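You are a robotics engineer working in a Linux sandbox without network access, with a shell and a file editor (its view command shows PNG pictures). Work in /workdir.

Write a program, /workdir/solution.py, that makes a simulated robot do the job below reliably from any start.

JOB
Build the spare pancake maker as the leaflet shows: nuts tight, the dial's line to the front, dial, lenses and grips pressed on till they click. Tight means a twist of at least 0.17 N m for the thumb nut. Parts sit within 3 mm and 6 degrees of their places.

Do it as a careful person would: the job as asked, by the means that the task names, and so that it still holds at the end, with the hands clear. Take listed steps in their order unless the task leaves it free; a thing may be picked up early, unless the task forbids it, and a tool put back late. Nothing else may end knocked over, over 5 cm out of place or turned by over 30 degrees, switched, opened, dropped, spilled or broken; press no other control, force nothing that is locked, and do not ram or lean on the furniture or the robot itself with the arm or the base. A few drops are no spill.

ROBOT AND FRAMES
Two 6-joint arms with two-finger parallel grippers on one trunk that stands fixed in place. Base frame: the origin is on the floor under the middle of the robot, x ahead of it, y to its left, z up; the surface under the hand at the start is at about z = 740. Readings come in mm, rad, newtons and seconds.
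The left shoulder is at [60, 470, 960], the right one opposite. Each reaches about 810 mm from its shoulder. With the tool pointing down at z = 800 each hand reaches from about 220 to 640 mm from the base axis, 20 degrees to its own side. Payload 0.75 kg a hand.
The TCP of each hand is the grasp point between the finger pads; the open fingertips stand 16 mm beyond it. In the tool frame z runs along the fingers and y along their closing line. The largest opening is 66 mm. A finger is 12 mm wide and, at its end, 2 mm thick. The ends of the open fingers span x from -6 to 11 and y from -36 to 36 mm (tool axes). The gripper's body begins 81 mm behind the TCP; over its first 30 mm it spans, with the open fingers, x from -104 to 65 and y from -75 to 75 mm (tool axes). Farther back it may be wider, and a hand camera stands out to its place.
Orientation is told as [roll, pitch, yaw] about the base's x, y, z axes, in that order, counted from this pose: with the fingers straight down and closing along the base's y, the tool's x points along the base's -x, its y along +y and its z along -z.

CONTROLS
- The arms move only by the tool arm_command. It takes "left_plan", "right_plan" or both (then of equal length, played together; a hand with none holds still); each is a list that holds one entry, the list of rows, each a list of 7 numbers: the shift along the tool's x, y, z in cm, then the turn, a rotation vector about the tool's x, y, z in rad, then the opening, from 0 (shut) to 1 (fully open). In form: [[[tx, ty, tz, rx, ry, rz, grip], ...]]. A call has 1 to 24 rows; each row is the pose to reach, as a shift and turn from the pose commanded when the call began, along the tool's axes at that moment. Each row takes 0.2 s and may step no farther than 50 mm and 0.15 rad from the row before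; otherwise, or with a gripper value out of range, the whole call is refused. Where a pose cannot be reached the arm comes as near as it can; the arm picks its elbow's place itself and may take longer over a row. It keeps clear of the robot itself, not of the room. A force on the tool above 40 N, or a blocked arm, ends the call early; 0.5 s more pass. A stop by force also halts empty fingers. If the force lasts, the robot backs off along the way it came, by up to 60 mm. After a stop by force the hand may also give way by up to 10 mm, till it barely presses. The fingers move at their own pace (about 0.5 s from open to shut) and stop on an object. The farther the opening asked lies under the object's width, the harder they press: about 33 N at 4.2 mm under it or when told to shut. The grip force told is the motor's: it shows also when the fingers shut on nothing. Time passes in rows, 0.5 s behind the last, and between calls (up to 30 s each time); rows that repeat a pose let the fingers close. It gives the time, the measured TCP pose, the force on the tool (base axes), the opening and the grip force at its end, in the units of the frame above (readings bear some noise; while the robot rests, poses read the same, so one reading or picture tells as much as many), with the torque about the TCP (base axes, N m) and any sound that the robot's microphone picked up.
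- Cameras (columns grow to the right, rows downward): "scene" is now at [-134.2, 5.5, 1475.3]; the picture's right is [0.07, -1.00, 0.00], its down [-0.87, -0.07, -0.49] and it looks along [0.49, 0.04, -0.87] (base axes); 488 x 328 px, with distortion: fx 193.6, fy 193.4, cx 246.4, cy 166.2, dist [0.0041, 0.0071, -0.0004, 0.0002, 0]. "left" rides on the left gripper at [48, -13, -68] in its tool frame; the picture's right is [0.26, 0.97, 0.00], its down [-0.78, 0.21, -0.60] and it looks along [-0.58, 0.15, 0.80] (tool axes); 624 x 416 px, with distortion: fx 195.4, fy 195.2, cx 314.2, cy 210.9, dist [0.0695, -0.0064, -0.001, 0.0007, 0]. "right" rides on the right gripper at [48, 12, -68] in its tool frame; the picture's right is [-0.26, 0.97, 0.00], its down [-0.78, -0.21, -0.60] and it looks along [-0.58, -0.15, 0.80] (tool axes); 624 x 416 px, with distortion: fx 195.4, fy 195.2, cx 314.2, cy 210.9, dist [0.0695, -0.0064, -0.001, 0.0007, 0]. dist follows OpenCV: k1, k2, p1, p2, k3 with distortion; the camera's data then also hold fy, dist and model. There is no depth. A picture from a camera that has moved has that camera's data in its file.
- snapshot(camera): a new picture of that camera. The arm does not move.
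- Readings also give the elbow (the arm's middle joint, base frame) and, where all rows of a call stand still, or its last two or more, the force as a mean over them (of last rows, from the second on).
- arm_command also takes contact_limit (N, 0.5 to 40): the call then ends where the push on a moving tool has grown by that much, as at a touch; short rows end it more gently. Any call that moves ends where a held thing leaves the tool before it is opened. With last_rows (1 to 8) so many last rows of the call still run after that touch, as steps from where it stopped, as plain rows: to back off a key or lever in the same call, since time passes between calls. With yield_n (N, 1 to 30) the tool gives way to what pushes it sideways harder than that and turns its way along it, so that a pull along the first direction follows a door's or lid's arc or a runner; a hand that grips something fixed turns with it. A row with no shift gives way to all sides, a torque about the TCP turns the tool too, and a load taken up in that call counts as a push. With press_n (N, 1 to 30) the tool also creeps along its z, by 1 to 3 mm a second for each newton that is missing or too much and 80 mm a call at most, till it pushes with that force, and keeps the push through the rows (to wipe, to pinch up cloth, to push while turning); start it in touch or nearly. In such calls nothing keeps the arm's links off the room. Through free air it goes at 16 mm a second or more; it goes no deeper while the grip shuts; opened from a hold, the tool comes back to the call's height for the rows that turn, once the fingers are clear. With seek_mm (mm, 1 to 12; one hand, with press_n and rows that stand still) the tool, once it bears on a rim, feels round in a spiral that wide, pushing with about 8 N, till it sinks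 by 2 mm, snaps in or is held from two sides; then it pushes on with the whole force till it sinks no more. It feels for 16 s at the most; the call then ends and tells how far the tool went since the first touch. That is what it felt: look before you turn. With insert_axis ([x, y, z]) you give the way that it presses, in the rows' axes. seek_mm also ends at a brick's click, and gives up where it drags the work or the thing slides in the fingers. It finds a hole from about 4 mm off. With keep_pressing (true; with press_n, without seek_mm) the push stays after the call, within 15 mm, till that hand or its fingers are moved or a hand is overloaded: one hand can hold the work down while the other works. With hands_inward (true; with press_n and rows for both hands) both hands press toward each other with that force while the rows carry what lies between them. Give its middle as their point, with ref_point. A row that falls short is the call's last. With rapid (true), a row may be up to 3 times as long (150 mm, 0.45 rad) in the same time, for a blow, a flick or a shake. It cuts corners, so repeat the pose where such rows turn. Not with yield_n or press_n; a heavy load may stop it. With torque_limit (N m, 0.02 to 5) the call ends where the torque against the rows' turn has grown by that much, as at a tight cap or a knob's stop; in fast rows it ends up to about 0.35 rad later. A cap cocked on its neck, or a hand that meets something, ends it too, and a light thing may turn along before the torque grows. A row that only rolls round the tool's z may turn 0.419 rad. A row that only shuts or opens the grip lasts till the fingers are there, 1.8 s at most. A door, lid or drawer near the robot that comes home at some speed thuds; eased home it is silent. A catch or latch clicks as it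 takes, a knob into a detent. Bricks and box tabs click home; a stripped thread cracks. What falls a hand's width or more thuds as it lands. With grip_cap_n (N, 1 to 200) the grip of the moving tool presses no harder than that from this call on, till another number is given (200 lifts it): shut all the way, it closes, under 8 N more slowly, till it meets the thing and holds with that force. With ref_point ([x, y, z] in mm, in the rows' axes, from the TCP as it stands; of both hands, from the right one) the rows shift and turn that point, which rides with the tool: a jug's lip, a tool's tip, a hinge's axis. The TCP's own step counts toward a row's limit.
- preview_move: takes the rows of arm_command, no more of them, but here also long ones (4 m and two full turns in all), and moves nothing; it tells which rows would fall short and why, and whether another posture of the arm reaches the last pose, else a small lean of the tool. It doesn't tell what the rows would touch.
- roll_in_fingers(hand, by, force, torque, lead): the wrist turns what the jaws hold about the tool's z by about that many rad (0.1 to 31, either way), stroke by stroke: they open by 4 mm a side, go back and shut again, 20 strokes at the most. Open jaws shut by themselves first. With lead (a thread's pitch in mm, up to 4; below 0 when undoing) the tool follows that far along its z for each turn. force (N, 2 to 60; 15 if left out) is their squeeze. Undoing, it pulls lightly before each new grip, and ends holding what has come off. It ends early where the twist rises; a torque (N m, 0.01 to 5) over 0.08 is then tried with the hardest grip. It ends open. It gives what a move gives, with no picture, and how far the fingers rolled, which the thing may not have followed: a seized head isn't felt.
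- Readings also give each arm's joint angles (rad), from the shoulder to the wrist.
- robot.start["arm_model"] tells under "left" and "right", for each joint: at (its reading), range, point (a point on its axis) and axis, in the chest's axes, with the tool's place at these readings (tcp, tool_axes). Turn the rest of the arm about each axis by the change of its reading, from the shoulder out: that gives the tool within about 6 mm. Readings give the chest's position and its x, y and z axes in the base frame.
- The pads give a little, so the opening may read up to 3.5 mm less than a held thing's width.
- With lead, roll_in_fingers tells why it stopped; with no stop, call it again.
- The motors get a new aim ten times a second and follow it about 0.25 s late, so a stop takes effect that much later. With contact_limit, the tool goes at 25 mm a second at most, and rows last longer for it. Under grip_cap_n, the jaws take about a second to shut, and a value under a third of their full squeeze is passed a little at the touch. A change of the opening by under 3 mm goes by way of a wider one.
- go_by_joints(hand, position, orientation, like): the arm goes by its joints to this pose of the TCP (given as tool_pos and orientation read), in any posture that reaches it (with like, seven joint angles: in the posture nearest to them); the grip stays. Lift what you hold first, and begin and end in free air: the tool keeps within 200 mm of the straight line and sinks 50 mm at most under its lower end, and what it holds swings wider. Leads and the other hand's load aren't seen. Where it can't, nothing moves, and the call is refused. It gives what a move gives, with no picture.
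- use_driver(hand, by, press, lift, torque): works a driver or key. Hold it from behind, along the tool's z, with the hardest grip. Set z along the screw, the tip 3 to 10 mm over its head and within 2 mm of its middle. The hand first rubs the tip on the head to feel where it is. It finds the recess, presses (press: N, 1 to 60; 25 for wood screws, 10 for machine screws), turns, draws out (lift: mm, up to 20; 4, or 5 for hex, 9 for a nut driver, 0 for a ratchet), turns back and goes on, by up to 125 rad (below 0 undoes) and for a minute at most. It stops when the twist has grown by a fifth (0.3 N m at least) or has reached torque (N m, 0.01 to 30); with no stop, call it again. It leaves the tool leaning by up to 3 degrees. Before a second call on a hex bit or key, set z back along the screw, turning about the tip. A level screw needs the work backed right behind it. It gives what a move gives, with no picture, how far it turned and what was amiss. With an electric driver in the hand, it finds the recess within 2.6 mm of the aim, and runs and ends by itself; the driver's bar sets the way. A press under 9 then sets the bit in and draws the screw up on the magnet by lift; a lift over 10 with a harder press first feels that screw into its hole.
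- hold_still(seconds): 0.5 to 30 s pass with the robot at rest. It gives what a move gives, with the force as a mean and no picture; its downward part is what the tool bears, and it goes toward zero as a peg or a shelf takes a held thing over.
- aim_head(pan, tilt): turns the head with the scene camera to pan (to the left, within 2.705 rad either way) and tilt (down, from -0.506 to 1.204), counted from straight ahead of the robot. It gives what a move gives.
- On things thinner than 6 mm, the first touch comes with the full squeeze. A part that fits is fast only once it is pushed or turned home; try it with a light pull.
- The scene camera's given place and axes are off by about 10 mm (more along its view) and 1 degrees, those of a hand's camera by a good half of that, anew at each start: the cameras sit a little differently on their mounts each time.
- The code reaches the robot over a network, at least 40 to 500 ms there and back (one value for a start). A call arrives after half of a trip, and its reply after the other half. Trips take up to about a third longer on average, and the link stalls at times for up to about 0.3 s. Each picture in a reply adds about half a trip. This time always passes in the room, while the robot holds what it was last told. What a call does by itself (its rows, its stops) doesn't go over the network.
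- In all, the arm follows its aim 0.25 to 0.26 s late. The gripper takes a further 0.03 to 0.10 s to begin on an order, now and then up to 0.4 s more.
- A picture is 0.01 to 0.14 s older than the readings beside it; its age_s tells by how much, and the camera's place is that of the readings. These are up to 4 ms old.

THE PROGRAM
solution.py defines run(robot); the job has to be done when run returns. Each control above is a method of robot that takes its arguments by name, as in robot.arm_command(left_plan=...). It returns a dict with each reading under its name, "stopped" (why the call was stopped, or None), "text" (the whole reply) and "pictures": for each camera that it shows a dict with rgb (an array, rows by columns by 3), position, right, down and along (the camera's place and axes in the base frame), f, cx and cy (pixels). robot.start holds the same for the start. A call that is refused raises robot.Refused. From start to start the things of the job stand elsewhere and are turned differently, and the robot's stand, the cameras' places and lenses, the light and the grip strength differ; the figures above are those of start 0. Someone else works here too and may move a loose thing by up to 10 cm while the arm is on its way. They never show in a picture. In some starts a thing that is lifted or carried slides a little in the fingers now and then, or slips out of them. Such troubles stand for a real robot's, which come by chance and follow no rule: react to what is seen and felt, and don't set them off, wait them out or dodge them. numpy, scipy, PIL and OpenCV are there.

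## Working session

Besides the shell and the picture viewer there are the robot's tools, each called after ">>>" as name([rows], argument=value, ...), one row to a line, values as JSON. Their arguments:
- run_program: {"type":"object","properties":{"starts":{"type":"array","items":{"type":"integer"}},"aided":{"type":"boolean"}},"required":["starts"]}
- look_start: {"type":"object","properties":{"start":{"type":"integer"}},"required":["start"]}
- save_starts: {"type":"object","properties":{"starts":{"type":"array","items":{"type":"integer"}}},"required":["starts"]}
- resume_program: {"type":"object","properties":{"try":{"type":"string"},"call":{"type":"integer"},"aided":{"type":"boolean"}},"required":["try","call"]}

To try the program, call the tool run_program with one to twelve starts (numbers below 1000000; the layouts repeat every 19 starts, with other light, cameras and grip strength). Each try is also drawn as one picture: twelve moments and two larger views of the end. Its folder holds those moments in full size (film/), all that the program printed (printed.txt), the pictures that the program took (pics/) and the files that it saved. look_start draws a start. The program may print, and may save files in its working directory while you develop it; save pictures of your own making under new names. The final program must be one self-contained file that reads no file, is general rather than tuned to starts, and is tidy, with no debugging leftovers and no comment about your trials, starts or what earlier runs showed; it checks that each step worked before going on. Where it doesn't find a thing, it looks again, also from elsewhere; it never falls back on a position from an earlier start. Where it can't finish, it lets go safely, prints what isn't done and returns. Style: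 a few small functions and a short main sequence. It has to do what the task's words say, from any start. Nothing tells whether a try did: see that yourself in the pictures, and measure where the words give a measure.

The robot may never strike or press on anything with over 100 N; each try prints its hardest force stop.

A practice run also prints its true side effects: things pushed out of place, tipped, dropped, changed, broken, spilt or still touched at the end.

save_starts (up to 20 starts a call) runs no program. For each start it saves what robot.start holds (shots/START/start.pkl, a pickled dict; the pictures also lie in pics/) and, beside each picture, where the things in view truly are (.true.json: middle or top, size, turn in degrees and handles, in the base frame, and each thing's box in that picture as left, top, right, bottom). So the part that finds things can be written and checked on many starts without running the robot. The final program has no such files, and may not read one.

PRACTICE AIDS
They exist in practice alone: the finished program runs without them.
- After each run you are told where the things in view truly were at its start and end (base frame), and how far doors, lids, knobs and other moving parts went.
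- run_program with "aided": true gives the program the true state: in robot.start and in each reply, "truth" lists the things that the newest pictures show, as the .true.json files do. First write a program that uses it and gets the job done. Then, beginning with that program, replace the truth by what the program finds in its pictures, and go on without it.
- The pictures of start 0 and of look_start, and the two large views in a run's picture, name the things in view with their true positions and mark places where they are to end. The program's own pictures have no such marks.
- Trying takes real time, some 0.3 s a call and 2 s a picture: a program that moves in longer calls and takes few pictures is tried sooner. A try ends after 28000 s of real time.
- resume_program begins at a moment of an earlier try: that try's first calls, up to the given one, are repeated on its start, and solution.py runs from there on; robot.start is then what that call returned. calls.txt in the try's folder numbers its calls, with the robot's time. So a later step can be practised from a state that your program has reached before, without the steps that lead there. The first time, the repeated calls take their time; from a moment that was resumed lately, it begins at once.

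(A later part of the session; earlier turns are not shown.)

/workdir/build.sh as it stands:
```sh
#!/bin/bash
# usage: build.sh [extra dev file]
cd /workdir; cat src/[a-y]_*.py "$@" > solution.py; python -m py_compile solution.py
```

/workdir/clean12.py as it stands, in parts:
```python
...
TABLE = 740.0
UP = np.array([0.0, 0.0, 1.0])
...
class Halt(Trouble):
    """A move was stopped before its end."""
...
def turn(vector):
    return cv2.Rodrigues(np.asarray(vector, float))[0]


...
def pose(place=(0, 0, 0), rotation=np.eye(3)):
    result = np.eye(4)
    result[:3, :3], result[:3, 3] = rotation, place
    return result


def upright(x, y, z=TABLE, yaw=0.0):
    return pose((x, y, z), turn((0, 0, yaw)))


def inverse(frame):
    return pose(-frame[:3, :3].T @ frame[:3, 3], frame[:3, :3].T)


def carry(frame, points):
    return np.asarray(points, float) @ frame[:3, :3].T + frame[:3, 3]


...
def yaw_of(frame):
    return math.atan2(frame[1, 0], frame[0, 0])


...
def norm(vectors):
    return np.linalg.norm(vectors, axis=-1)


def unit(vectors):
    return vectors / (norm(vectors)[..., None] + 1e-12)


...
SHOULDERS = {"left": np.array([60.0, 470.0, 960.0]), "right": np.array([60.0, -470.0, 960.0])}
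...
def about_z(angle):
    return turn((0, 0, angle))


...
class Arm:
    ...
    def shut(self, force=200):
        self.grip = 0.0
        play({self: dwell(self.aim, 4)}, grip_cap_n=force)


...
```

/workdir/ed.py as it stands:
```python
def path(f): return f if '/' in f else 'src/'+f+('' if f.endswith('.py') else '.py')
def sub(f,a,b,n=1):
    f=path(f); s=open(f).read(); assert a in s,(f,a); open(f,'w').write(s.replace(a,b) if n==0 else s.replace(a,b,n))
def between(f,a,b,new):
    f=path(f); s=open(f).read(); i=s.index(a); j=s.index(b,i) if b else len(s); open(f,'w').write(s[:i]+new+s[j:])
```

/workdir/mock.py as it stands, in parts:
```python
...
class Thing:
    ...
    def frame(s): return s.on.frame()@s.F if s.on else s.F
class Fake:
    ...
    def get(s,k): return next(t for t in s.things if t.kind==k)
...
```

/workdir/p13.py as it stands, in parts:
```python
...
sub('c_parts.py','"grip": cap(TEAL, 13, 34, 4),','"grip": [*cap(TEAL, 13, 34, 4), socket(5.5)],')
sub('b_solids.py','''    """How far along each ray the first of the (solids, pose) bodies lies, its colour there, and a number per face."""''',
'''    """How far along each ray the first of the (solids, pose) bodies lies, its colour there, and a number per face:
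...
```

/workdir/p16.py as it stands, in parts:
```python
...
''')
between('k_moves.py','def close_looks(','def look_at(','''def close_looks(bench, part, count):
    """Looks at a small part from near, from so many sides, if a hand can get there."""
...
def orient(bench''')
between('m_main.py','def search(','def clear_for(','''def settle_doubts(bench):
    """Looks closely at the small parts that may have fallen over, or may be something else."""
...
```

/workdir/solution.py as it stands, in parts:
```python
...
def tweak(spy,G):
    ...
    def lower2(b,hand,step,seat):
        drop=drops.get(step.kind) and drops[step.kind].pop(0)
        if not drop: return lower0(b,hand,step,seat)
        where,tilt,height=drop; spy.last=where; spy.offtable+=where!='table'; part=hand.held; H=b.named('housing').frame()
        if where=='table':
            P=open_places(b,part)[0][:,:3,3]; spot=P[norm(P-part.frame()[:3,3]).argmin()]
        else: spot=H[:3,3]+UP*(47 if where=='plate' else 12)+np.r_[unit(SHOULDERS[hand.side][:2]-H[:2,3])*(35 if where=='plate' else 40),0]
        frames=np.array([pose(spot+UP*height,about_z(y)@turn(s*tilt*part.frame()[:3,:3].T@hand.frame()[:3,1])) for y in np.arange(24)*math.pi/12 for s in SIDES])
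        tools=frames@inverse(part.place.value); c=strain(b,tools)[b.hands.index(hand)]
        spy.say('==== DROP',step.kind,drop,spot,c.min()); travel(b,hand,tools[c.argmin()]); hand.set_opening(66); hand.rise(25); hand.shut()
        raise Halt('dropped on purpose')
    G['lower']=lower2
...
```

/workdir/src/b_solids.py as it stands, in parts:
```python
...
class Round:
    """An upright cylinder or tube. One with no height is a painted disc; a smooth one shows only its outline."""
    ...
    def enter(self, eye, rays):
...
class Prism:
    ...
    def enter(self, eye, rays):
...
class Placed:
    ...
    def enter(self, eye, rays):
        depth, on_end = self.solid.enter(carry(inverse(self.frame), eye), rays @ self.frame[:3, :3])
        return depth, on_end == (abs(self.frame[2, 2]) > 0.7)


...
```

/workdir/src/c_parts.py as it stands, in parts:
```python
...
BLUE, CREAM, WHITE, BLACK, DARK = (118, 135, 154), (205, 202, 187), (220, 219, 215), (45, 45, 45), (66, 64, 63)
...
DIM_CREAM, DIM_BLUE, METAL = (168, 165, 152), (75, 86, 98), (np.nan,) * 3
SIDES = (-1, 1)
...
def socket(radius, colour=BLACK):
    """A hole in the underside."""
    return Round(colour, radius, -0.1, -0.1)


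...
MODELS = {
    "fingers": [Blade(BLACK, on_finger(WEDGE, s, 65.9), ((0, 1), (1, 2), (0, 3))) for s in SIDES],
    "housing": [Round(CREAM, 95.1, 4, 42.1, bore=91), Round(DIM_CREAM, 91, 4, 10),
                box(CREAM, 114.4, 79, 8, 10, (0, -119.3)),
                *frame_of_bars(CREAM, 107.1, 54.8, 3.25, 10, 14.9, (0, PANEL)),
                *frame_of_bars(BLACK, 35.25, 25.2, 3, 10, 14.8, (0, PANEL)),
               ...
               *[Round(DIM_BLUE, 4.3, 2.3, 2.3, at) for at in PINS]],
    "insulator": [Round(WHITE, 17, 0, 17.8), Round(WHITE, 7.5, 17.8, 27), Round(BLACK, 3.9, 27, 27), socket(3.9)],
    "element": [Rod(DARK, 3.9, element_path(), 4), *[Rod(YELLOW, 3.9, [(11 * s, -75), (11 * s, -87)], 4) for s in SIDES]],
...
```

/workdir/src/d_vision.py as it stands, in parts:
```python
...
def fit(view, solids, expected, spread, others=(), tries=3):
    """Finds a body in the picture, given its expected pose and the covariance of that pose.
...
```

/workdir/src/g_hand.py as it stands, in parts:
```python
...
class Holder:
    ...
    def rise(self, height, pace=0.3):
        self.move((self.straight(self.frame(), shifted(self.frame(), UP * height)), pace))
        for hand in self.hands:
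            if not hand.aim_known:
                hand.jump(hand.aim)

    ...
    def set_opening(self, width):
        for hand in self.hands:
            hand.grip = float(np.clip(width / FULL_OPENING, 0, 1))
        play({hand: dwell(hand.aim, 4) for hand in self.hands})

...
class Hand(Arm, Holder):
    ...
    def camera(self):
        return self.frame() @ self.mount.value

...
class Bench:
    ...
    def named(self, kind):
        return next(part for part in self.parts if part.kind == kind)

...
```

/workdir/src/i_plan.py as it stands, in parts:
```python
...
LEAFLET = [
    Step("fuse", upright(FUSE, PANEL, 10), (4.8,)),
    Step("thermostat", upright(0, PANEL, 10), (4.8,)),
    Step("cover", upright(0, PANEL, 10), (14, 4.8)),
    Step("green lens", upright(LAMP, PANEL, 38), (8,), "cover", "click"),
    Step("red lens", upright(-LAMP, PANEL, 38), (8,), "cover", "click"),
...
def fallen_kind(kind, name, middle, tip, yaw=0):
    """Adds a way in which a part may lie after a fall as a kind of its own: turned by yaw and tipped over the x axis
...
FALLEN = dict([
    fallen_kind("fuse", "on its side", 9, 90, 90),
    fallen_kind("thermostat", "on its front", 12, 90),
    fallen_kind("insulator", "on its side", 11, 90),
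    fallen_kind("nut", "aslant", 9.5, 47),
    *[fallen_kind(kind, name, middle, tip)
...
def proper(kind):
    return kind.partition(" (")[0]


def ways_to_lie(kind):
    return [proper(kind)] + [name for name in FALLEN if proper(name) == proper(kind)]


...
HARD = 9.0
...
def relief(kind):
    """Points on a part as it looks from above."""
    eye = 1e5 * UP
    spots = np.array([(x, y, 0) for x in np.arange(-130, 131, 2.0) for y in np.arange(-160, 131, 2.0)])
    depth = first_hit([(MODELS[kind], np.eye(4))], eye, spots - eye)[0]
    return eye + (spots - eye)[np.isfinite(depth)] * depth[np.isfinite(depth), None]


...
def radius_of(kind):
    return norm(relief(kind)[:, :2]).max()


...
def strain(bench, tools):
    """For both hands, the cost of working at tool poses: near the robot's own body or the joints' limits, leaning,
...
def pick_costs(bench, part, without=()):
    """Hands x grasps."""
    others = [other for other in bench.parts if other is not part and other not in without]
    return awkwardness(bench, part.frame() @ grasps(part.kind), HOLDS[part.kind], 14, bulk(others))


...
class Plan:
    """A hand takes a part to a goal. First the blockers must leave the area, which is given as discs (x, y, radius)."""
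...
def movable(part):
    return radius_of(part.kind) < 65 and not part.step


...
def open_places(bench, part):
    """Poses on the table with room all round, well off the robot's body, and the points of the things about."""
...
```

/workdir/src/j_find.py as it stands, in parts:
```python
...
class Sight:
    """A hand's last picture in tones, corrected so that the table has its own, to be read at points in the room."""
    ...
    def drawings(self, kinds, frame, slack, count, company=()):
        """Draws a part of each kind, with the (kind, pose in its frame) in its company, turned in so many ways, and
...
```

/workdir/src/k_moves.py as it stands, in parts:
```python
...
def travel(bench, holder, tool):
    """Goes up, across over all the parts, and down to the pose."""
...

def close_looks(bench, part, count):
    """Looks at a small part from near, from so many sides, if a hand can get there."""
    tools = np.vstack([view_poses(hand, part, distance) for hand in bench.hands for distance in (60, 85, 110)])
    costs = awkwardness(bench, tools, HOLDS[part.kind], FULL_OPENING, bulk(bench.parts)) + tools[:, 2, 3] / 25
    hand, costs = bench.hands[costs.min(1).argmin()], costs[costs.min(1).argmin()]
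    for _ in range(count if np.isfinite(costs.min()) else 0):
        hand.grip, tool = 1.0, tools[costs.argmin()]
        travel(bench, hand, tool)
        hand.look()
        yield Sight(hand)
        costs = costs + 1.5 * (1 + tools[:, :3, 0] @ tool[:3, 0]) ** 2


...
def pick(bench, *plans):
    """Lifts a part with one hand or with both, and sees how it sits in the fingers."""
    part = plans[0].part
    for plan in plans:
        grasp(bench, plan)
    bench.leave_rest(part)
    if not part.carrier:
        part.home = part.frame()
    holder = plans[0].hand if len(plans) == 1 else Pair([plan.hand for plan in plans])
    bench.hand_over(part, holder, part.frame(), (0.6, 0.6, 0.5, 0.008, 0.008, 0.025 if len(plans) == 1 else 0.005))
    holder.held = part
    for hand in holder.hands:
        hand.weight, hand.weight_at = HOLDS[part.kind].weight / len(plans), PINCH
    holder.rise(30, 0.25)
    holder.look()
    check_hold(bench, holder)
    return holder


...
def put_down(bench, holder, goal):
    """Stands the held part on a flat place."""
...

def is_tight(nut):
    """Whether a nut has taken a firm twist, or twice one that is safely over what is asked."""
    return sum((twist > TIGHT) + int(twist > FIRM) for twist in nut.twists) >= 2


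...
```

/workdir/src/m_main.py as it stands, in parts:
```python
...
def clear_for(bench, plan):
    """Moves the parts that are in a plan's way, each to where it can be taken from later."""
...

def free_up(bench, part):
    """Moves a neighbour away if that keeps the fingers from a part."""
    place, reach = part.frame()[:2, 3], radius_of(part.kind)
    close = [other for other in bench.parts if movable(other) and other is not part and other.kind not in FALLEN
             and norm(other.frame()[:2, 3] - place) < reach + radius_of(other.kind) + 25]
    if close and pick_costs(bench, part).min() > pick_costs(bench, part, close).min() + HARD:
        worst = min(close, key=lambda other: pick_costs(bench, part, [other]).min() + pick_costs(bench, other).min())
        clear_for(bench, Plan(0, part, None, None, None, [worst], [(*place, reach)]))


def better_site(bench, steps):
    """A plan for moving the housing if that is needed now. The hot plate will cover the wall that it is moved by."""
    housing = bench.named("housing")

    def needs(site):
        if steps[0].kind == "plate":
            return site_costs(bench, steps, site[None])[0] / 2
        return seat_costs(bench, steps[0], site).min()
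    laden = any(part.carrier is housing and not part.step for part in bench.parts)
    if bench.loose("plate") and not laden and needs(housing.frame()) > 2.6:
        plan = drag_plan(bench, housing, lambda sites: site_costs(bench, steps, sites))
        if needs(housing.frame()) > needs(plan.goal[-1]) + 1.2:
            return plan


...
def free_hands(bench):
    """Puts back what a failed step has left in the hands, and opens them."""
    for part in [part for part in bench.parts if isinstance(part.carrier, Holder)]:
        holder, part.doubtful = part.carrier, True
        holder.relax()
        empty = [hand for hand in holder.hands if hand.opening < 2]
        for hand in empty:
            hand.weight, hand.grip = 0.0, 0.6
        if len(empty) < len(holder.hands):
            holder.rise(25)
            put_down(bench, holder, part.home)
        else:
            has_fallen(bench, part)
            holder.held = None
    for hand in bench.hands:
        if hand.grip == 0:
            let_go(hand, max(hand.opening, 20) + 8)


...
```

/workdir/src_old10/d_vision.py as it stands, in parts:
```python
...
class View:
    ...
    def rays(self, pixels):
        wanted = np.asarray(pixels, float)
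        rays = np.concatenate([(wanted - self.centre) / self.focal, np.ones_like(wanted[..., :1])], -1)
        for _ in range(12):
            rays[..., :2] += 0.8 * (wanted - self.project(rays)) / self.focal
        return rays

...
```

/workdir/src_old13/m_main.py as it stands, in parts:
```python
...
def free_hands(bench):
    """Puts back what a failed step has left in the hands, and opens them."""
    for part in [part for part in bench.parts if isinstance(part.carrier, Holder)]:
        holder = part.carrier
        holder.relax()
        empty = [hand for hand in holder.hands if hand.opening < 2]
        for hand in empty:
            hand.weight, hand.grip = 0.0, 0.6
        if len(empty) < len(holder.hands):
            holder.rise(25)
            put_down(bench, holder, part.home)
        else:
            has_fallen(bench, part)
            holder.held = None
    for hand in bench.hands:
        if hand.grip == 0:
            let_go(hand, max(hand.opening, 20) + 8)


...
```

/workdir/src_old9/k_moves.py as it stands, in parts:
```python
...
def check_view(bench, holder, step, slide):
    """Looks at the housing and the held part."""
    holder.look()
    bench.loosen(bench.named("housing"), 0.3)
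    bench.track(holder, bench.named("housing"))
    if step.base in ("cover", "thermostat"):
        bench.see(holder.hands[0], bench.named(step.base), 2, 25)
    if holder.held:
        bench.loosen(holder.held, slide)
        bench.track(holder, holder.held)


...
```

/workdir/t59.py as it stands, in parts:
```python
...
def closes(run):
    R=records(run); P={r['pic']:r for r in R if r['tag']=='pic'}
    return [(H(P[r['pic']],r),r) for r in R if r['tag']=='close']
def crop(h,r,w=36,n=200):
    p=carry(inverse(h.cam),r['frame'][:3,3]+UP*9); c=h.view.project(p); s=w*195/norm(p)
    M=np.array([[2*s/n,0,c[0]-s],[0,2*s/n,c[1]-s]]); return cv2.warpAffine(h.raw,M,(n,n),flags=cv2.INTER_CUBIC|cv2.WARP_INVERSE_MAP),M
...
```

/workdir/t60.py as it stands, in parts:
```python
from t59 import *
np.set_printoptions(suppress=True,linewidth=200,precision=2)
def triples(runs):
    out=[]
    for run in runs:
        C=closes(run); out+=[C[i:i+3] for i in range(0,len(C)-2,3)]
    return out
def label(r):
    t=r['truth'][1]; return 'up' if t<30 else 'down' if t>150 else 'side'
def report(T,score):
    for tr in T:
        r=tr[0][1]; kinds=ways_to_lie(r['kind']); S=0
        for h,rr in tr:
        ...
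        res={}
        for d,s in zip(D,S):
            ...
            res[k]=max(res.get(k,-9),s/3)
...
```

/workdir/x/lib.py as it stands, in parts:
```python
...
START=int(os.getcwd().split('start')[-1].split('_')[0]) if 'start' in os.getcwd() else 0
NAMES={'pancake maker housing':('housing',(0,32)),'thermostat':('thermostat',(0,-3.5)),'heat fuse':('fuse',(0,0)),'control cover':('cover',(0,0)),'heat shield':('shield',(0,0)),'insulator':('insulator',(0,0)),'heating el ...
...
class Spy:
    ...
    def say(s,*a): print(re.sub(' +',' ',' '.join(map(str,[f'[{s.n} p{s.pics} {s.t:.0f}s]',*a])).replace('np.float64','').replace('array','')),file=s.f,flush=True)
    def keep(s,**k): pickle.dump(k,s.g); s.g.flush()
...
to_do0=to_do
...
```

```bash
cd /workdir; export OMP_NUM_THREADS=1; cat > p17.py <<'EOF'
from ed import *
between('m_main.py','def free_up(','def better_site(','''def free_up(bench, part):
    """Moves a neighbour away if that keeps the fingers from a part."""
    def least(taken, without=()):
        return pick_costs(bench, taken, without).min()
    place, reach = part.frame()[:2, 3], radius_of(part.kind)
    close = [other for other in bench.parts if movable(other) and other is not part and other.kind not in FALLEN
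             and norm(other.frame()[:2, 3] - place) < reach + radius_of(other.kind) + 25]
    worst = min(close, key=lambda other: least(part, [other]) + least(other), default=None)
    if worst and least(part, close) + least(worst) + HARD / 2 < least(part):
        clear_for(bench, Plan(0, part, None, None, None, [worst], [(*place, reach)]))


''')
sub('m_main.py','''        holder, part.doubtful = part.carrier, True
''','''        holder = part.carrier
''')
sub('m_main.py','''            holder.rise(25)
            put_down(bench, holder, part.home)
''','''            part.doubtful = True
            holder.rise(25)
            put_down(bench, holder, part.home)
''')
sub('k_moves.py','''    if not part.carrier:
        part.home = part.frame()
''','''    if not part.carrier or part.home is None:
        part.home = part.frame()
''')
EOF
python p17.py
cat > x/e14.py <<'EOF'

MAXT=30
PLANS={0:([11,12,13,14],{'nut':[('table',.75,8),('plate',.5,30),None,('plate',1.1,25)],'grip':[('plate',.5,30)]}),
       1:([0,1,6,7,8],{'fuse':[('table',.6,70)],'thermostat':[('table',.5,70)],'insulator':[('bowl',.2,65),None,('bowl',.9,65)]})}
def tweak(spy,G):
    steps,drops=PLANS[START%2]
    G['to_do']=lambda b:[s for s in to_do0(b) if LEAFLET.index(s) in steps]
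    G['is_tight']=lambda nut:True
    def tr(kind,near):
        T=[t for t in spy.truth or [] if NAMES.get(t['name'],('',))[0]==kind]
        t=min(T,key=lambda t:norm(np.array(t['centre'][:2])-near[:2]),default=None)
        return t and (t['centre'],t['tilt'],t['yaw'])
    cl=close_looks
    def cl2(b,part,count):
        t=None
        for s in cl(b,part,count):
            t=tr(proper(part.kind),part.frame()[:3,3])
            spy.keep(tag='close',pic=spy.pics,h=s.hand.side,cam=s.hand.camera(),mount=s.hand.mount.value,cast=s.hand.cast,frame=part.frame(),kind=part.kind,truth=t)
            yield s
        spy.say('EXAMINE',part.kind,part.frame()[:3,3],'truth',t)
    G['close_looks']=cl2
    lower0=G['lower']
    def lower2(b,hand,step,seat):
        drop=drops.get(step.kind) and drops[step.kind].pop(0)
        if not drop: return lower0(b,hand,step,seat)
        where,tilt,height=drop; spy.last=where; spy.offtable+=where!='table'; part=hand.held; H=b.named('housing').frame()
        if where=='table':
            P=open_places(b,part)[0][:,:3,3]; spot=P[norm(P-part.frame()[:3,3]).argmin()]
        else: spot=H[:3,3]+UP*(47 if where=='plate' else 12)+np.r_[unit(SHOULDERS[hand.side][:2]-H[:2,3])*(35 if where=='plate' else 40),0]
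        frames=np.array([pose(spot+UP*height,about_z(y)@turn(s*tilt*part.frame()[:3,:3].T@hand.frame()[:3,1])) for y in np.arange(24)*math.pi/12 for s in SIDES])
        tools=frames@inverse(part.place.value); c=strain(b,tools)[b.hands.index(hand)]
        spy.say('==== DROP',step.kind,drop,spot,c.min()); travel(b,hand,tools[c.argmin()]); hand.set_opening(66); hand.rise(25); hand.shut()
        raise Halt('dropped on purpose')
    G['lower']=lower2
    spy.offtable=0; spy.last='table'
EOF
sed -n '/^def search/,/^def set_right/p' src/m_main.py | head -5
(X=/workdir/x/e14.py python mock.py 4 > v/m4.txt 2>&1 &) ; X=/workdir/x/e14.py timeout 550 python mock.py 3 2>&1 | tail -22; sleep 20; tail -22 v/m4.txt
```

```text
def search(bench):
    """Looks for what is lost or missing, first from where its last known place shows best: on the table, and
    failing that in the big parts."""
    unsure = [part for part in bench.parts if part.lost or needs_a_look(part)]
    near = unsure[0].frame()[:3, 3] if unsure else np.array([450, 0, TABLE])
Setback: dropped on purpose
Setback: dropped on purpose
Setback: dropped on purpose
now insulator (on its side) [343.8 -38.9]
Setback: dropped on purpose
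CRASH SystemError('too many troubles')
3 [] t 993 unused [] not in: ['cover', 'insulator (on its side)', 'insulator', 'element', 'plate', 'dial', 'red lens', 'green lens', 'nut', 'grip', 'nut', 'grip'] nuts [0, 0] cpu 147 MB 279
```

```bash
cd /workdir; cat v/m4.txt; grep -E "FINAL|TROUBLE|== |====|found|rejected|EXAMINE|  is |END|truth \[\(" mock/m_start3_/trace.txt | cut -c1-220 | tail -22
```

```text
[232 p65 418s] !!!! TROUBLE dropped on purpose ['work', 'advance', 'fit_part']
[233 p65 419s] == fit_part ('insulator', 'right', 2.1, ([ 320.8, -195.9, 740. ]), '->', ([ 0. , 45. , 12.7]), 'lean', 0)
[254 p71 451s] FINAL insulator [ 0. -0. -0.1] [ 0. -0. 0.] truth (([ 0. , 45. , 12.7]), 159, 0) wall 80 cpu 79
[254 p71 451s] == fit_part ('insulator', 'right', 2.6, ([ 342.2, -259.8, 740. ]), '->', ([-39. , -22.5, 12.7]), 'lean', 0)
[262 p74 462s] ==== DROP insulator ('bowl', 0.9, 65) [344.4 -27.9 752. ] 3.1685581306095933
[267 p74 475s] !!!! TROUBLE dropped on purpose ['work', 'advance', 'fit_part']
[368 p104 700s] found insulator [441.5 119. 750. ] 0 share 0.43 detail 0.19
[376 p107 720s] EXAMINE insulator [441.5 119. 750. ] truth ([339.615716952853, -32.762605111951906, 740.0], 0, -165.0420018741569)
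[380 p108 733s] found insulator (on its side) [388. -50.5 752.3] -60 share 0.45 detail 0.23
[388 p111 753s] EXAMINE insulator (on its side) [388. -50.5 752.3] truth ([343.8401549193236, -38.90273525656418, 740.0], 90, 29.492331938298342)
[406 p117 799s] found insulator [425.5 -45.5 750. ] 0 share 0.49 detail 0.19
[414 p120 819s] EXAMINE insulator [425.5 -45.5 750. ] truth ([343.8401549193236, -38.90273525656418, 740.0], 90, 29.492331938298342)
[426 p123 846s] found insulator (on its side) [334.5 57. 752.3] -135 share 0.40 detail 0.14
[434 p126 867s] EXAMINE insulator (on its side) [334.5 57. 752.3] truth ([326.3613530609713, -27.223565483009583, 752.7], 0, -72.47863002983078)
[448 p130 902s] found insulator (on its side) [368.5 -53.5 752.3] -60 share 0.42 detail 0.27
[456 p133 923s] EXAMINE insulator (on its side) [368.5 -53.5 752.3] truth ([343.8401549193236, -38.90273525656418, 740.0], 90, 29.492331938298342)
[470 p137 951s] found insulator [457. 123. 750.] 0 share 0.38 detail 0.21
[478 p140 971s] EXAMINE insulator [457. 123. 750.] truth ([339.615716952853, -32.762605111951906, 740.0], 0, -165.0420018741569)
[488 p144 993s] !!!! TROUBLE not found: insulator ['work', 'search']
[488 p144 993s] truth [('insulator', [343.8401549193236, -38.90273525656418, 740.0], 90)]
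Trouble: not found: insulator
[488 p144 993s] END wall 148 cpu 147
```

```bash
cd /workdir; cat >> x/e14.py <<'EOF'
    lf=look_from; state={'n':0}
    def lf2(b,hand,tool,floors=(TABLE,)):
        if floors==[TABLE] and spy.offtable>0 and spy.last!='table':
            state['n']+=1
            if state['n']%26>2: return
        return lf(b,hand,tool,floors)
    G['look_from']=lf2
    su=G['stand_up']
    def su2(*a): su(*a); spy.last='table'
    G['stand_up']=su2
EOF
cat v/m4.txt; pkill -f mock.py; ./build.sh x/lib.py x/e14.py
```

```text
(no output)
```

>>> run_program(starts=[58,61], aided=true)

```text
start 58: the program ran to its end; ended at 1686 s after 758 calls; force stops 0; side effects: none; picture: runs/033_start58/film.png
truly, at the start (base frame, mm): pancake maker housing middle [513.0, 12.0, 769.0], turned -89.0 degrees; thermostat middle [275.0, -62.0, 760.0], turned -15.0 degrees; heat fuse middle [292.0, 205.0, 748.0], turned 67.0 degrees; control cover middle [387.0, 212.0, 758.0], turned -107.0 degrees; heat shield middle [546.0, 227.0, 752.0], turned -94.0 degrees; insulator middle [618.0, -175.0, 753.0], turned -34.0 degrees; insulator middle [366.0, -171.0, 753.0], turned 159.0 degrees; insulator middle [513.0, -178.0, 753.0], turned 34.0 degrees; heating element middle [455.0, 425.0, 764.0], turned -79.0 degrees; hot plate middle [476.0, -331.0, 755.0], turned 175.0 degrees; heat dial middle [414.0, 311.0, 748.0], turned -57.0 degrees; red lens middle [316.0, 146.0, 748.0], turned -79.0 degrees; green lens middle [311.0, 97.0, 748.0], turned -75.0 degrees; thumb nut middle [348.0, -9.0, 747.0], turned -95.0 degrees; handle grip middle [429.0, -121.0, 757.0], turned 33.0 degrees; thumb nut middle [326.0, -60.0, 747.0], turned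 -75.0 degrees
truly, at the end (base frame, mm): pancake maker housing middle [359.0, 139.0, 769.0], turned -152.0 degrees; thermostat middle [286.0, 325.0, 760.0], turned -136.0 degrees; heat fuse middle [359.0, 351.0, 748.0], turned 44.0 degrees; control cover middle [311.0, 496.0, 758.0], turned 44.0 degrees; heat shield middle [546.0, 227.0, 752.0], turned -94.0 degrees; insulator middle [618.0, -175.0, 753.0], turned -34.0 degrees; insulator middle [401.0, -476.0, 753.0], turned 110.0 degrees; insulator middle [552.0, -476.0, 753.0], turned -14.0 degrees; heating element middle [455.0, 425.0, 764.0], turned -79.0 degrees; hot plate middle [374.0, 111.0, 797.0], turned 28.0 degrees; heat dial middle [414.0, 311.0, 748.0], turned -57.0 degrees; red lens middle [587.0, 396.0, 748.0], turned -43.0 degrees; thumb nut middle [405.0, 215.0, 800.0], turned -86.0 degrees; handle grip middle [487.0, 1.0, 757.0], turned -40.0 degrees; thumb nut middle [356.0, 77.0, 797.0], turned 179.0 degrees; handle grip middle [279.0, -274.0, 757.0], turned -144.0 degrees
Setback: the plate is not where it was
Setback: the plate does not sit right
Setback: the plate does not sit right
Setback: dropped on purpose
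Setback: dropped on purpose
Setback: dropped on purpose
CRASH SystemError('too many troubles')

start 61: the program ran to its end; ended at 722 s after 329 calls; force stops 0; side effects: none; picture: runs/033_start61/film.png
truly, at the start (base frame, mm): pancake maker housing middle [506.0, 0.0, 769.0], turned -89.0 degrees; thermostat middle [313.0, 182.0, 760.0], turned -106.0 degrees; heat fuse middle [410.0, 336.0, 748.0], turned -61.0 degrees; control cover middle [306.0, 276.0, 758.0], turned 99.0 degrees; heat shield middle [497.0, 219.0, 752.0], turned -173.0 degrees; insulator middle [358.0, -373.0, 753.0], turned -24.0 degrees; insulator middle [382.0, -186.0, 753.0], turned -178.0 degrees; insulator middle [363.0, -258.0, 753.0], turned 74.0 degrees; heating element middle [537.0, 413.0, 764.0], turned -110.0 degrees; hot plate middle [529.0, -264.0, 755.0], turned -84.0 degrees; heat dial middle [381.0, 289.0, 748.0], turned 71.0 degrees; red lens middle [274.0, 128.0, 748.0], turned -60.0 degrees; green lens middle [346.0, -56.0, 748.0], turned -108.0 degrees; thumb nut middle [297.0, -50.0, 747.0], turned -109.0 degrees; handle grip middle [302.0, -172.0, 757.0], turned 172.0 degrees; thumb nut middle [294.0, -100.0, 747.0], turned -35.0 degrees
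truly, at the end (base frame, mm): pancake maker housing middle [359.0, 77.0, 769.0], turned -139.0 degrees; thermostat middle [299.0, 147.0, 770.0], turned -139.0 degrees; heat fuse middle [323.0, 171.0, 758.0], turned 41.0 degrees; control cover middle [306.0, 276.0, 758.0], turned 99.0 degrees; heat shield middle [379.0, 54.0, 762.0], turned -139.0 degrees; insulator middle [358.0, -373.0, 753.0], turned -24.0 degrees; insulator middle [382.0, -186.0, 753.0], turned -178.0 degrees; insulator middle [359.0, 20.0, 766.0], turned -15.0 degrees; heating element middle [537.0, 413.0, 764.0], turned -110.0 degrees; hot plate middle [529.0, -264.0, 755.0], turned -84.0 degrees; heat dial middle [429.0, 330.0, 748.0], turned 136.0 degrees; red lens middle [381.0, 380.0, 748.0], turned -69.0 degrees; green lens middle [405.0, 430.0, 748.0], turned 162.0 degrees; thumb nut middle [297.0, -50.0, 747.0], turned -109.0 degrees; handle grip middle [302.0, -172.0, 757.0], turned 172.0 degrees; thumb nut middle [294.0, -100.0, 747.0], turned -35.0 degrees
Setback: dropped on purpose
Setback: dropped on purpose
Setback: dropped on purpose
Setback: an arm halted: out of reach
Setback: an arm halted: out of reach
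Setback: an arm halted: out of reach
Setback: an arm halted: out of reach
Setback: an arm halted: out of reach
Setback: an arm halted: out of reach
Setback: an arm halted: out of reach
Setback: an arm halted: out of reach
Setback: an arm halted: out of reach
Not done: insulator, insulator
```

```bash
cd /workdir; grep -E "FINAL|TROUBLE|== |====|found|rejected|EXAMINE|  is |END|truth \[\(" runs/033_start58/trace.txt | cut -c1-230 | tail -n +30 | head -70
```

```text
[262 p70 509s] == drag ('plate', 'right', 15.4, ([ 487.5, -330.3, 739.6]), '->', ([ 381.1, -135.5, 740. ]), 'lean', 0)
[283 p73 551s] == fit_part ('plate', 'left', 2.2, ([ 381.7, -135.2, 740. ]), '->', ([ 0., 0., 42.]), 'lean', 0) ('plate', 'right', 1.8, ([ 381.7, -135.2, 740. ]), '->', ([ 0., 0., 42.]), 'lean', 0)
[287 p74 562s] !!!! TROUBLE the plate is not where it was ['work', 'advance', 'fit_part', 'pick', 'grasp', 'reach_round', 'look_at', 'track']
[294 p76 580s] found plate [ 426.6 -193.6 739.8] 123 share 0.77 detail 0.54
[294 p76 580s] == fit_part ('plate', 'left', 7.3, ([ 426.6, -193.6, 739.8]), '->', ([ 0., 0., 42.]), 'lean', 21) ('plate', 'right', 1.9, ([ 426.6, -193.6, 739.8]), '->', ([ 0., 0., 42.]), 'lean', 0)
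[335 p88 656s] !!!! TROUBLE the plate does not sit right ['work', 'advance', 'fit_part']
[335 p88 656s] == fit_part ('plate', 'left', 1.5, ([378.2, 112. , 784.8]), '->', ([ 0., 0., 42.]), 'lean', 0) ('plate', 'right', 2.2, ([378.2, 112. , 784.8]), '->', ([ 0., 0., 42.]), 'lean', 0)
[376 p100 727s] !!!! TROUBLE the plate does not sit right ['work', 'advance', 'fit_part']
[376 p100 727s] == fit_part ('plate', 'left', 1.5, ([377.6, 109.7, 787.4]), '->', ([ 0., 0., 42.]), 'lean', 0) ('plate', 'right', 3.0, ([377.6, 109.7, 787.4]), '->', ([ 0., 0., 42.]), 'lean', 0)
[422 p112 807s] FINAL plate [-0.3 0.7 0.1] [ 0. -0. -0.] truth (([ 0.4, 0.6, 42. ]), -180, 0) wall 1207 cpu 93
[422 p112 807s] == fit_part ('nut', 'left', 1.4, ([565.8, 349.8, 740. ]), '->', ([-76.4, -76.4, 53. ]), 'lean', 0)
[435 p115 833s] ==== DROP nut ('table', 0.75, 8) [565. 350. 740.] 2.7539222559025025
[440 p115 848s] !!!! TROUBLE dropped on purpose ['work', 'advance', 'fit_part']
[445 p117 858s] found nut [567.5 346.1 740. ] 0 share 0.81 detail 0.86
[453 p120 880s] EXAMINE nut [567.5 346.1 740. ] truth ([562.0, 343.0, 747.0], 0, 72.0)
[453 p120 880s] == fit_part ('nut', 'left', 1.3, ([562.8, 343.3, 740.1]), '->', ([-76.4, -76.4, 53. ]), 'lean', 0)
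[466 p123 901s] ==== DROP nut ('plate', 0.5, 30) [355.5 136.9 787. ] 1.8655573050743566
[471 p123 913s] !!!! TROUBLE dropped on purpose ['work', 'advance', 'fit_part']
[486 p128 952s] found nut (aslant) [548. 251.1 742.2] -30 share 0.47 detail 0.08
[495 p131 979s] EXAMINE nut (aslant) [548. 251.1 742.2] truth ([347.0, 135.0, 794.0], 0, 132.0)
[498 p132 988s] found nut (on its side) [338.9 235.3 750. ] 120 share 0.32 detail 0.27
[506 p135 1014s] EXAMINE nut (on its side) [338.9 235.3 750. ] truth ([347.0, 135.0, 794.0], 0, 132.0)
[508 p136 1018s] found nut [498.6 196.4 742.2] 0 share 0.36 detail 0.18
[516 p139 1042s] EXAMINE nut [498.6 196.4 742.2] truth ([347.0, 135.0, 794.0], 0, 132.0)
[522 p140 1057s] found nut (on its side) [516.4 186.4 742.2] 75 share 0.53 detail 0.25
[532 p143 1088s] EXAMINE nut (on its side) [516.4 186.4 742.2] truth ([347.0, 135.0, 794.0], 0, 132.0)
[535 p144 1094s] found nut [353.6 135. 787.1] 0 share 0.81 detail 0.90
[543 p147 1118s] EXAMINE nut [353.6 135. 787.1] truth ([347.0, 135.0, 794.0], 0, 132.0)
[543 p147 1118s] == fit_part ('nut', 'left', 1.7, ([353.4, 138.4, 787.1]), '->', ([-76.4, -76.4, 53. ]), 'lean', 0)
[565 p153 1158s] FINAL nut [-0. -0.4 0.1] [0. 0. 0.] truth (([-76.3, -77.5, 53. ]), 66, 0) wall 1584 cpu 131
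[565 p153 1158s] == fit_part ('nut', 'right', 1.6, ([ 488.7, -474.8, 740. ]), '->', ([76.4, 76.4, 53. ]), 'lean', 0)
[579 p156 1181s] ==== DROP nut ('plate', 1.1, 25) [363. 80.9 786.9] 4.102909893115301
[584 p156 1195s] !!!! TROUBLE dropped on purpose ['work', 'advance', 'fit_part']
[595 p159 1223s] found nut [ 301.1 -586.6 740. ] 0 share 0.42 detail 0.10
[603 p162 1246s] EXAMINE nut [ 301.1 -586.6 740. ] truth ([356.0, 77.0, 797.0], 47, 179.0)
[607 p164 1258s] found nut [497.5 196.4 742.5] 0 share 0.33 detail 0.17
[615 p167 1282s] EXAMINE nut [497.5 196.4 742.5] truth ([405.0, 215.0, 800.0], 0, -86.0)
[620 p168 1297s] found nut (aslant) [541.4 171.4 742.5] 150 share 0.51 detail 0.18
[630 p171 1326s] EXAMINE nut (aslant) [541.4 171.4 742.5] truth ([405.0, 215.0, 800.0], 0, -86.0)
[638 p173 1348s] found nut [356.9 258.6 749.9] 0 share 0.36 detail 0.13
[647 p176 1377s] EXAMINE nut [356.9 258.6 749.9] truth ([405.0, 215.0, 800.0], 0, -86.0)
[664 p181 1431s] found nut (aslant) [582.8 178.3 742.5] 30 share 0.37 detail 0.36
[672 p184 1455s] EXAMINE nut (aslant) [582.8 178.3 742.5] truth ([405.0, 215.0, 800.0], 0, -86.0)
[678 p186 1471s] found nut (upside down) [364.7 75.8 787. ] 0 share 0.64 detail 0.57
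[688 p189 1499s] EXAMINE nut (upside down) [364.7 75.8 787. ] truth ([356.0, 77.0, 797.0], 47, 179.0)
[707 p194 1548s] found nut (on its side) [564.4 290.3 742.5] 0 share 0.63 detail 0.37
[715 p197 1573s] EXAMINE nut (on its side) [564.4 290.3 742.5] truth ([405.0, 215.0, 800.0], 0, -86.0)
[735 p203 1622s] found nut (on its side) [605.9 241.4 742.5] -45 share 0.49 detail 0.35
[743 p206 1645s] EXAMINE nut (on its side) [605.9 241.4 742.5] truth ([405.0, 215.0, 800.0], 0, -86.0)
[746 p207 1654s] found nut (aslant) [521.4 421.1 742.5] 60 share 0.36 detail 0.21
[754 p210 1678s] EXAMINE nut (aslant) [521.4 421.1 742.5] truth ([405.0, 215.0, 800.0], 0, -86.0)
[758 p212 1686s] !!!! TROUBLE not found: nut ['work', 'search']
[758 p212 1686s] truth [('thumb nut', [356.0, 77.0, 797.0], 47)]
 raise Trouble("not found: " + ", ".join(missing(bench)))
<run_path>.Trouble: not found: nut
 if len(spy.troubles)>MAXT or sum('not found' in x for x in spy.troubles)>0 and action is work: raise SystemError('too many troubles')
[758 p212 1686s] END wall 2107 cpu 204
```

```bash
cd /workdir; grep -E "FINAL|TROUBLE|== |====|found|rejected|EXAMINE|  is |END|truth \[\(|  < " runs/033_start61/trace.txt | cut -c1-260 | tail -n +18 | head -42
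```

```text
[30 p12 88s] == fit_part ('fuse', 'left', 4.4, ([419.5, 329.7, 740.1]), '->', ([ -34., -126., 10.]), 'lean', 0)
[41 p15 111s] ==== DROP fuse ('table', 0.6, 70) [440. 325. 740.] 2.123729410455213
[45 p15 122s] !!!! TROUBLE dropped on purpose ['work', 'advance', 'fit_part']
[48 p16 126s] found fuse [404. 264.5 740. ] 150 share 0.89 detail 0.76
[56 p19 150s] EXAMINE fuse [404. 264.5 740. ] truth ([397.0, 269.0, 748.0], 0, -28.0)
[56 p19 150s] == relay ('dial', 'left', 4.7, ([388.8, 283.2, 740.2]), '->', ([440., 325., 740.]), 'lean', 0)
[75 p24 188s] == fit_part ('fuse', 'left', 4.4, ([402.3, 265.9, 740. ]), '->', ([ -34., -126., 10.]), 'lean', 0)
[100 p30 233s] FINAL fuse [-0.3 -0.6 -0.1] [ 0. -0. -0.1] truth (([ -35.7, -126.4, 10. ]), 179, 0) wall 350 cpu 41
[100 p30 233s] == fit_part ('thermostat', 'left', 6.1, ([316.1, 178. , 739.9]), '->', ([ 0., -126., 10.]), 'lean', 7)
[108 p33 249s] ==== DROP thermostat ('table', 0.5, 70) [390. 150. 740.] 1.493325087242078
[112 p33 261s] !!!! TROUBLE dropped on purpose ['work', 'advance', 'fit_part']
[115 p34 266s] found thermostat (on its front) [369.2 124.2 740. ] -45 share 0.88 detail 0.70
[123 p37 289s] EXAMINE thermostat (on its front) [369.2 124.2 740. ] truth ([358.0, 124.0, 755.0], 90, -44.0)
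[146 p43 339s] found thermostat [405.8 138.3 740. ] -45 share 0.84 detail 0.71
[154 p46 363s] EXAMINE thermostat [405.8 138.3 740. ] truth ([401.0, 145.0, 760.0], 0, -45.0)
[154 p46 363s] == fit_part ('thermostat', 'left', 4.7, ([400.3, 136.9, 740. ]), '->', ([ 0., -126., 10.]), 'lean', 7)
[174 p52 401s] FINAL thermostat [ 0.2 0.5 -0.2] [ 0. -0. 0.3] truth (([ -0.6, -125.5, 10. ]), 0, 0) wall 583 cpu 62
[174 p52 401s] == relay ('red lens', 'left', 5.1, ([280. , 124.6, 739.9]), '->', ([390., 375., 740.]), 'lean', 0)
[192 p57 438s] == relay ('green lens', 'left', 7.2, ([348.9, -60.6, 739.9]), '->', ([415., 425., 740.]), 'lean', 14)
[211 p62 472s] == drag ('housing', 'right', 19.7, ([541.6, -6.7, 740. ]), '->', ([386. , 44.7, 740. ]), 'lean', 7)
[231 p65 515s] == fit_part ('shield', 'left', 1.7, ([504.7, 212.8, 740.3]), '->', ([ 0., 0., 10.]), 'lean', 0)
[257 p71 564s] FINAL shield [ 0.2 -0.7 0.2] [-0. 0. -0.1] truth (([-0. , -1.5, 10. ]), 0, 0) wall 842 cpu 75
[257 p71 564s] == fit_part ('insulator', 'right', 4.1, ([ 363.1, -263.2, 739.9]), '->', ([ 0. , 45. , 12.7]), 'lean', 14)
[270 p74 587s] ==== DROP insulator ('bowl', 0.2, 65) [363.7 14.4 752. ] 1.0052692880531713
[275 p74 600s] !!!! TROUBLE dropped on purpose ['work', 'advance', 'fit_part']
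[280 p75 610s] found insulator (on its side) [228.5 303. 740. ] 180 share 0.57 detail 0.24
[284 p76 624s] !!!! TROUBLE an arm halted: out of reach ['work', 'search', 'settle_doubts', 'examine', 'close_looks', 'travel', 'move', 'play']
[289 p77 635s] !!!! TROUBLE an arm halted: out of reach ['work', 'search', 'settle_doubts', 'examine', 'close_looks', 'travel', 'move', 'play']
[294 p78 646s] !!!! TROUBLE an arm halted: out of reach ['work', 'search', 'settle_doubts', 'examine', 'close_looks', 'travel', 'move', 'play']
[299 p79 657s] !!!! TROUBLE an arm halted: out of reach ['work', 'search', 'settle_doubts', 'examine', 'close_looks', 'travel', 'move', 'play']
[304 p80 668s] !!!! TROUBLE an arm halted: out of reach ['work', 'search', 'settle_doubts', 'examine', 'close_looks', 'travel', 'move', 'play']
[309 p81 679s] !!!! TROUBLE an arm halted: out of reach ['work', 'search', 'settle_doubts', 'examine', 'close_looks', 'travel', 'move', 'play']
[314 p82 690s] !!!! TROUBLE an arm halted: out of reach ['work', 'search', 'settle_doubts', 'examine', 'close_looks', 'travel', 'move', 'play']
[319 p83 702s] !!!! TROUBLE an arm halted: out of reach ['work', 'search', 'settle_doubts', 'examine', 'close_looks', 'travel', 'move', 'play']
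[324 p84 713s] !!!! TROUBLE an arm halted: out of reach ['work', 'search', 'settle_doubts', 'examine', 'close_looks', 'travel', 'move', 'play']
[329 p84 722s] END wall 1003 cpu 80
```

```bash
cd /workdir; export OMP_NUM_THREADS=1; cat > t67.py <<'EOF'
from t59 import *
C=[c for c in closes(sys.argv[1]) if c[1]['pic'] in eval(sys.argv[2])]; T=[]; U=[]
for h,r in C:
    im,M=crop(h,r,32,260); T.append(im)
while len(T)%3: T.append(0*T[0])
cv2.imwrite('v/a.png',np.vstack([np.hstack(T[i:i+3]) for i in range(0,len(T),3)])[...,::-1])
EOF
python t67.py 033_start58 "[145,146,147,187,188,189]"; python t65.py 033_start58 033_start61; grep -n -B8 "TROUBLE an arm halted" runs/033_start61/trace.txt | head -14 | cut -c1-250; sed -n 282,286p runs/033_start61/calls.txt | cut -c1-300
```

```text
118 nut up 0.78 +0.181 down | 129 nut up 0.09 -0.058 aslant | 133 nut up 0.15 -0.066 aslant | 137 nut up 0.07 -0.111 side | 141 nut up 0.20 -0.047 aslant | 145 nut up 0.83 +0.165 down | 160 nut aslant 0.11 +0.021 side | 165 nut up 0.08 -0.110 side | 169 nut up 0.10 -0.073 aslant | 174 nut up 0.13 -0.079 side | 182 nut up 0.09 -0.119 aslant | 187 nut aslant 0.45 -0.063 up | 195 nut up 0.07 -0.108 aslant | 204 nut up 0.14 -0.064 side | 208 nut up 0.10 -0.139 aslant | 17 fuse up 0.82 +0.192 side | 35 thermostat side 0.83 +0.440 up | 44 thermostat up 0.84 +0.450 side | 76 insulator up 0.10 -0.069 side | 79 insulator up 0.10 -0.070 side | 82 insulator up 0.10 -0.068 side | 
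296-[280 p75 610s] see housing ok q=0.66 chi=0 [-0.4 1.2 0.1] [ 0.1 -0. -0. ]
297-[280 p75 610s] see cover ok q=0.85 chi=0 [-0.2 -0.2 0.2] [-0. -0. -0.]
298-[280 p75 610s] see dial ok q=0.91 chi=0 [-0.1 -0. 0.2] [-0. 0. 0.]
299-[280 p75 610s] see nut ok q=0.80 chi=1 [ 0.1 -0.3 0.3] [-0. 0. -0.5]
300-[280 p75 610s] see nut ok q=0.71 chi=0 [0.1 0. 0. ] [-0. 0. -0.]
301-[280 p75 610s] found insulator (on its side) [228.5 303. 740. ] 180 share 0.57 detail 0.24
302-[280 p75 610s] - examine
303-[284 p76 624s] < arm_command ["left hand out of reach, approached as far as the arm can: row 15 (row 15: the arm would meet the robot's body; short by 2.0 mm and 0.157 rad)"] None
304:[284 p76 624s] !!!! TROUBLE an arm halted: out of reach ['work', 'search', 'settle_doubts', 'examine', 'close_looks', 'travel', 'move', 'play']
305-[284 p76 624s] truth []
306-[284 p76 624s] - examine
307-[289 p77 635s] < arm_command ["left hand out of reach, approached as far as the arm can: row 16 (row 16: the arm would meet the robot's body; short by 2.0 mm and 0.14 rad)"] None
308:[289 p77 635s] !!!! TROUBLE an arm halted: out of reach ['work', 'search', 'settle_doubts', 'examine', 'close_looks', 'travel', 'move', 'play']
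309-[289 p77 635s] truth []
282 619.5 s arm_command
283 619.7 s snapshot
284 623.6 s arm_command
285 625.1 s arm_command
286 626.2 s go_by_joints
```

View /workdir/v/a.png

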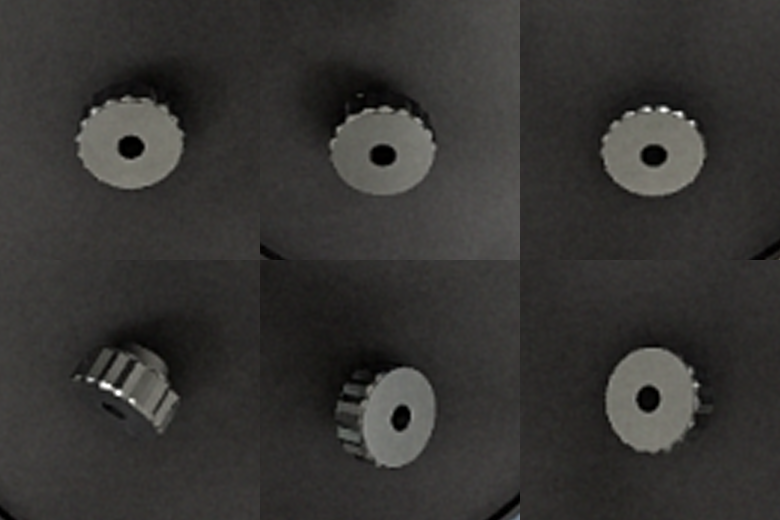

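```bash
cd /workdir; export OMP_NUM_THREADS=1; python - <<'EOF'
from ed import *
sub('b_solids.py','''        depth, on_end = self.solid.enter(carry(inverse(self.frame), eye), rays @ self.frame[:3, :3])
        return depth, on_end == (abs(self.frame[2, 2]) > 0.7)
''','''        """Its ends count as tops where they mirror what is above, and its sides where they do not."""
        own_rays = rays @ self.frame[:3, :3]
        depth, on_end = self.solid.enter(carry(inverse(self.frame), eye), own_rays)
        return depth, on_end == (rays[:, 2] > 2 * own_rays[:, 2] * self.frame[2, 2])
''')
EOF
cat > t68.py <<'EOF'
from t60 import *
tr=[t for t in triples(['033_start58']) if t[0][1]['pic']==187][0]
for R,r,L,Ht,tip in [(12.15,6,5,15.1,47),(12.15,7,5,15.1,47),(12.15,7,6,15.1,47),(12.15,7.5,5,15.1,47),(12.15,6.5,6,15.1,47),(12.15,7,6,15.1,43),(12.15,7,6,15.1,52)]:
    MODELS['nut']=[Round(METAL,R,L,Ht),Round(METAL,r,0,L),Round(BLACK,3.15,Ht,Ht),socket(3.15)]
    nm,F=fallen_kind('nut','aslant',9.5,tip); FALLEN[nm]=F; relief.cache_clear()
    kinds=ways_to_lie('nut'); D=[Sight(h).drawings(kinds,upright(*tr[0][1]['frame'][:3,3]),10,24) for h,_ in tr]
    S=np.array([[d.detail for d in x] for x in D]); res={}
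    for d,s in zip(D[0],S.mean(0)): res[d.kind]=max(res.get(d.kind,0),round(float(s),2))
    k=S.mean(0).argmax(); Q=[]
    for (h,_),x in zip(tr,D):
        f=fit(h.view,MODELS[x[k].kind],inverse(h.cam)@x[k].frame,np.diag([2,2,.3,.002,.002,.1])**2,[],5); Q.append(f.quality)
    print(R,r,L,Ht,tip,list(res.values()),S[:,k],np.array(Q),[x[k].frame[:2,3] for x in D],math.degrees(yaw_of(D[0][k].frame)))
EOF
python t68.py; sed -n '/^def fit/,$p' src/d_vision.py
```

```text
12.15 6 5 15.1 47 [0.51, 0.71, 0.37, 0.43] [0.57 0.69 0.86] [0.64 0.83 0.75] [array([364.72,  74.72]), array([359.18,  78.04]), array([362.5 ,  78.04])] 14.999999999999998
12.15 7 5 15.1 47 [0.51, 0.7, 0.37, 0.43] [0.56 0.69 0.86] [0.63 0.83 0.75] [array([364.72,  74.72]), array([359.18,  78.04]), array([362.5 ,  78.04])] 14.999999999999998
12.15 7 6 15.1 47 [0.51, 0.7, 0.37, 0.43] [0.57 0.7  0.84] [0.64 0.82 0.75] [array([364.72,  74.72]), array([359.18,  78.04]), array([363.61,  79.15])] 14.999999999999998
12.15 7.5 5 15.1 47 [0.51, 0.69, 0.37, 0.43] [0.53 0.69 0.86] [0.59 0.83 0.75] [array([365.82,  74.72]), array([359.18,  78.04]), array([362.5 ,  78.04])] 14.999999999999998
12.15 6.5 6 15.1 47 [0.51, 0.71, 0.37, 0.43] [0.6  0.7  0.84] [0.67 0.83 0.74] [array([365.82,  74.72]), array([359.18,  78.04]), array([363.61,  79.15])] 14.999999999999998
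12.15 7 6 15.1 43 [0.51, 0.71, 0.37, 0.43] [0.59 0.69 0.86] [0.55 0.75 0.75] [array([365.82,  74.72]), array([359.18,  78.04]), array([362.5 ,  78.04])] 14.999999999999998
12.15 7 6 15.1 52 [0.51, 0.57, 0.37, 0.43] [0.48 0.42 0.81] [0.48 0.67 0.63] [array([365.82,  74.72]), array([356.96,  72.5 ]), array([363.61,  79.15])] 0.0
def fit(view, solids, expected, spread, others=(), tries=3):
    """Finds a body in the picture, given its expected pose and the covariance of that pose.
    It is sought a little more widely than that, so that a wrong belief does not confirm itself."""
    outline, wide = Outline(view, solids, expected, others), spread + np.diag(np.square(LEEWAY))
    if len(outline.points) < FEWEST_EDGES:
        return Fit(expected, np.zeros((6, 6)), 0.0)
    fits = [refine(view, solids, nudged(expected, step), expected, wide, others)
            for step in outline.likely_steps(expected, wide, tries)]
    best = max(fits, key=lambda found: found.quality)
    unsure = np.linalg.inv(np.linalg.inv(wide) + best.information / 100)
    fits = [refine(view, solids, nudged(best.frame, step), expected, wide, others)
            for step in outline.likely_steps(best.frame, unsure, 1)]
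    best = max([best, *fits], key=lambda found: found.quality)
    pull = (best.information + np.linalg.inv(wide)) @ step_between(expected, best.frame)
    best.frame = nudged(expected, np.linalg.solve(best.information + np.linalg.inv(spread), pull))
    return best
```

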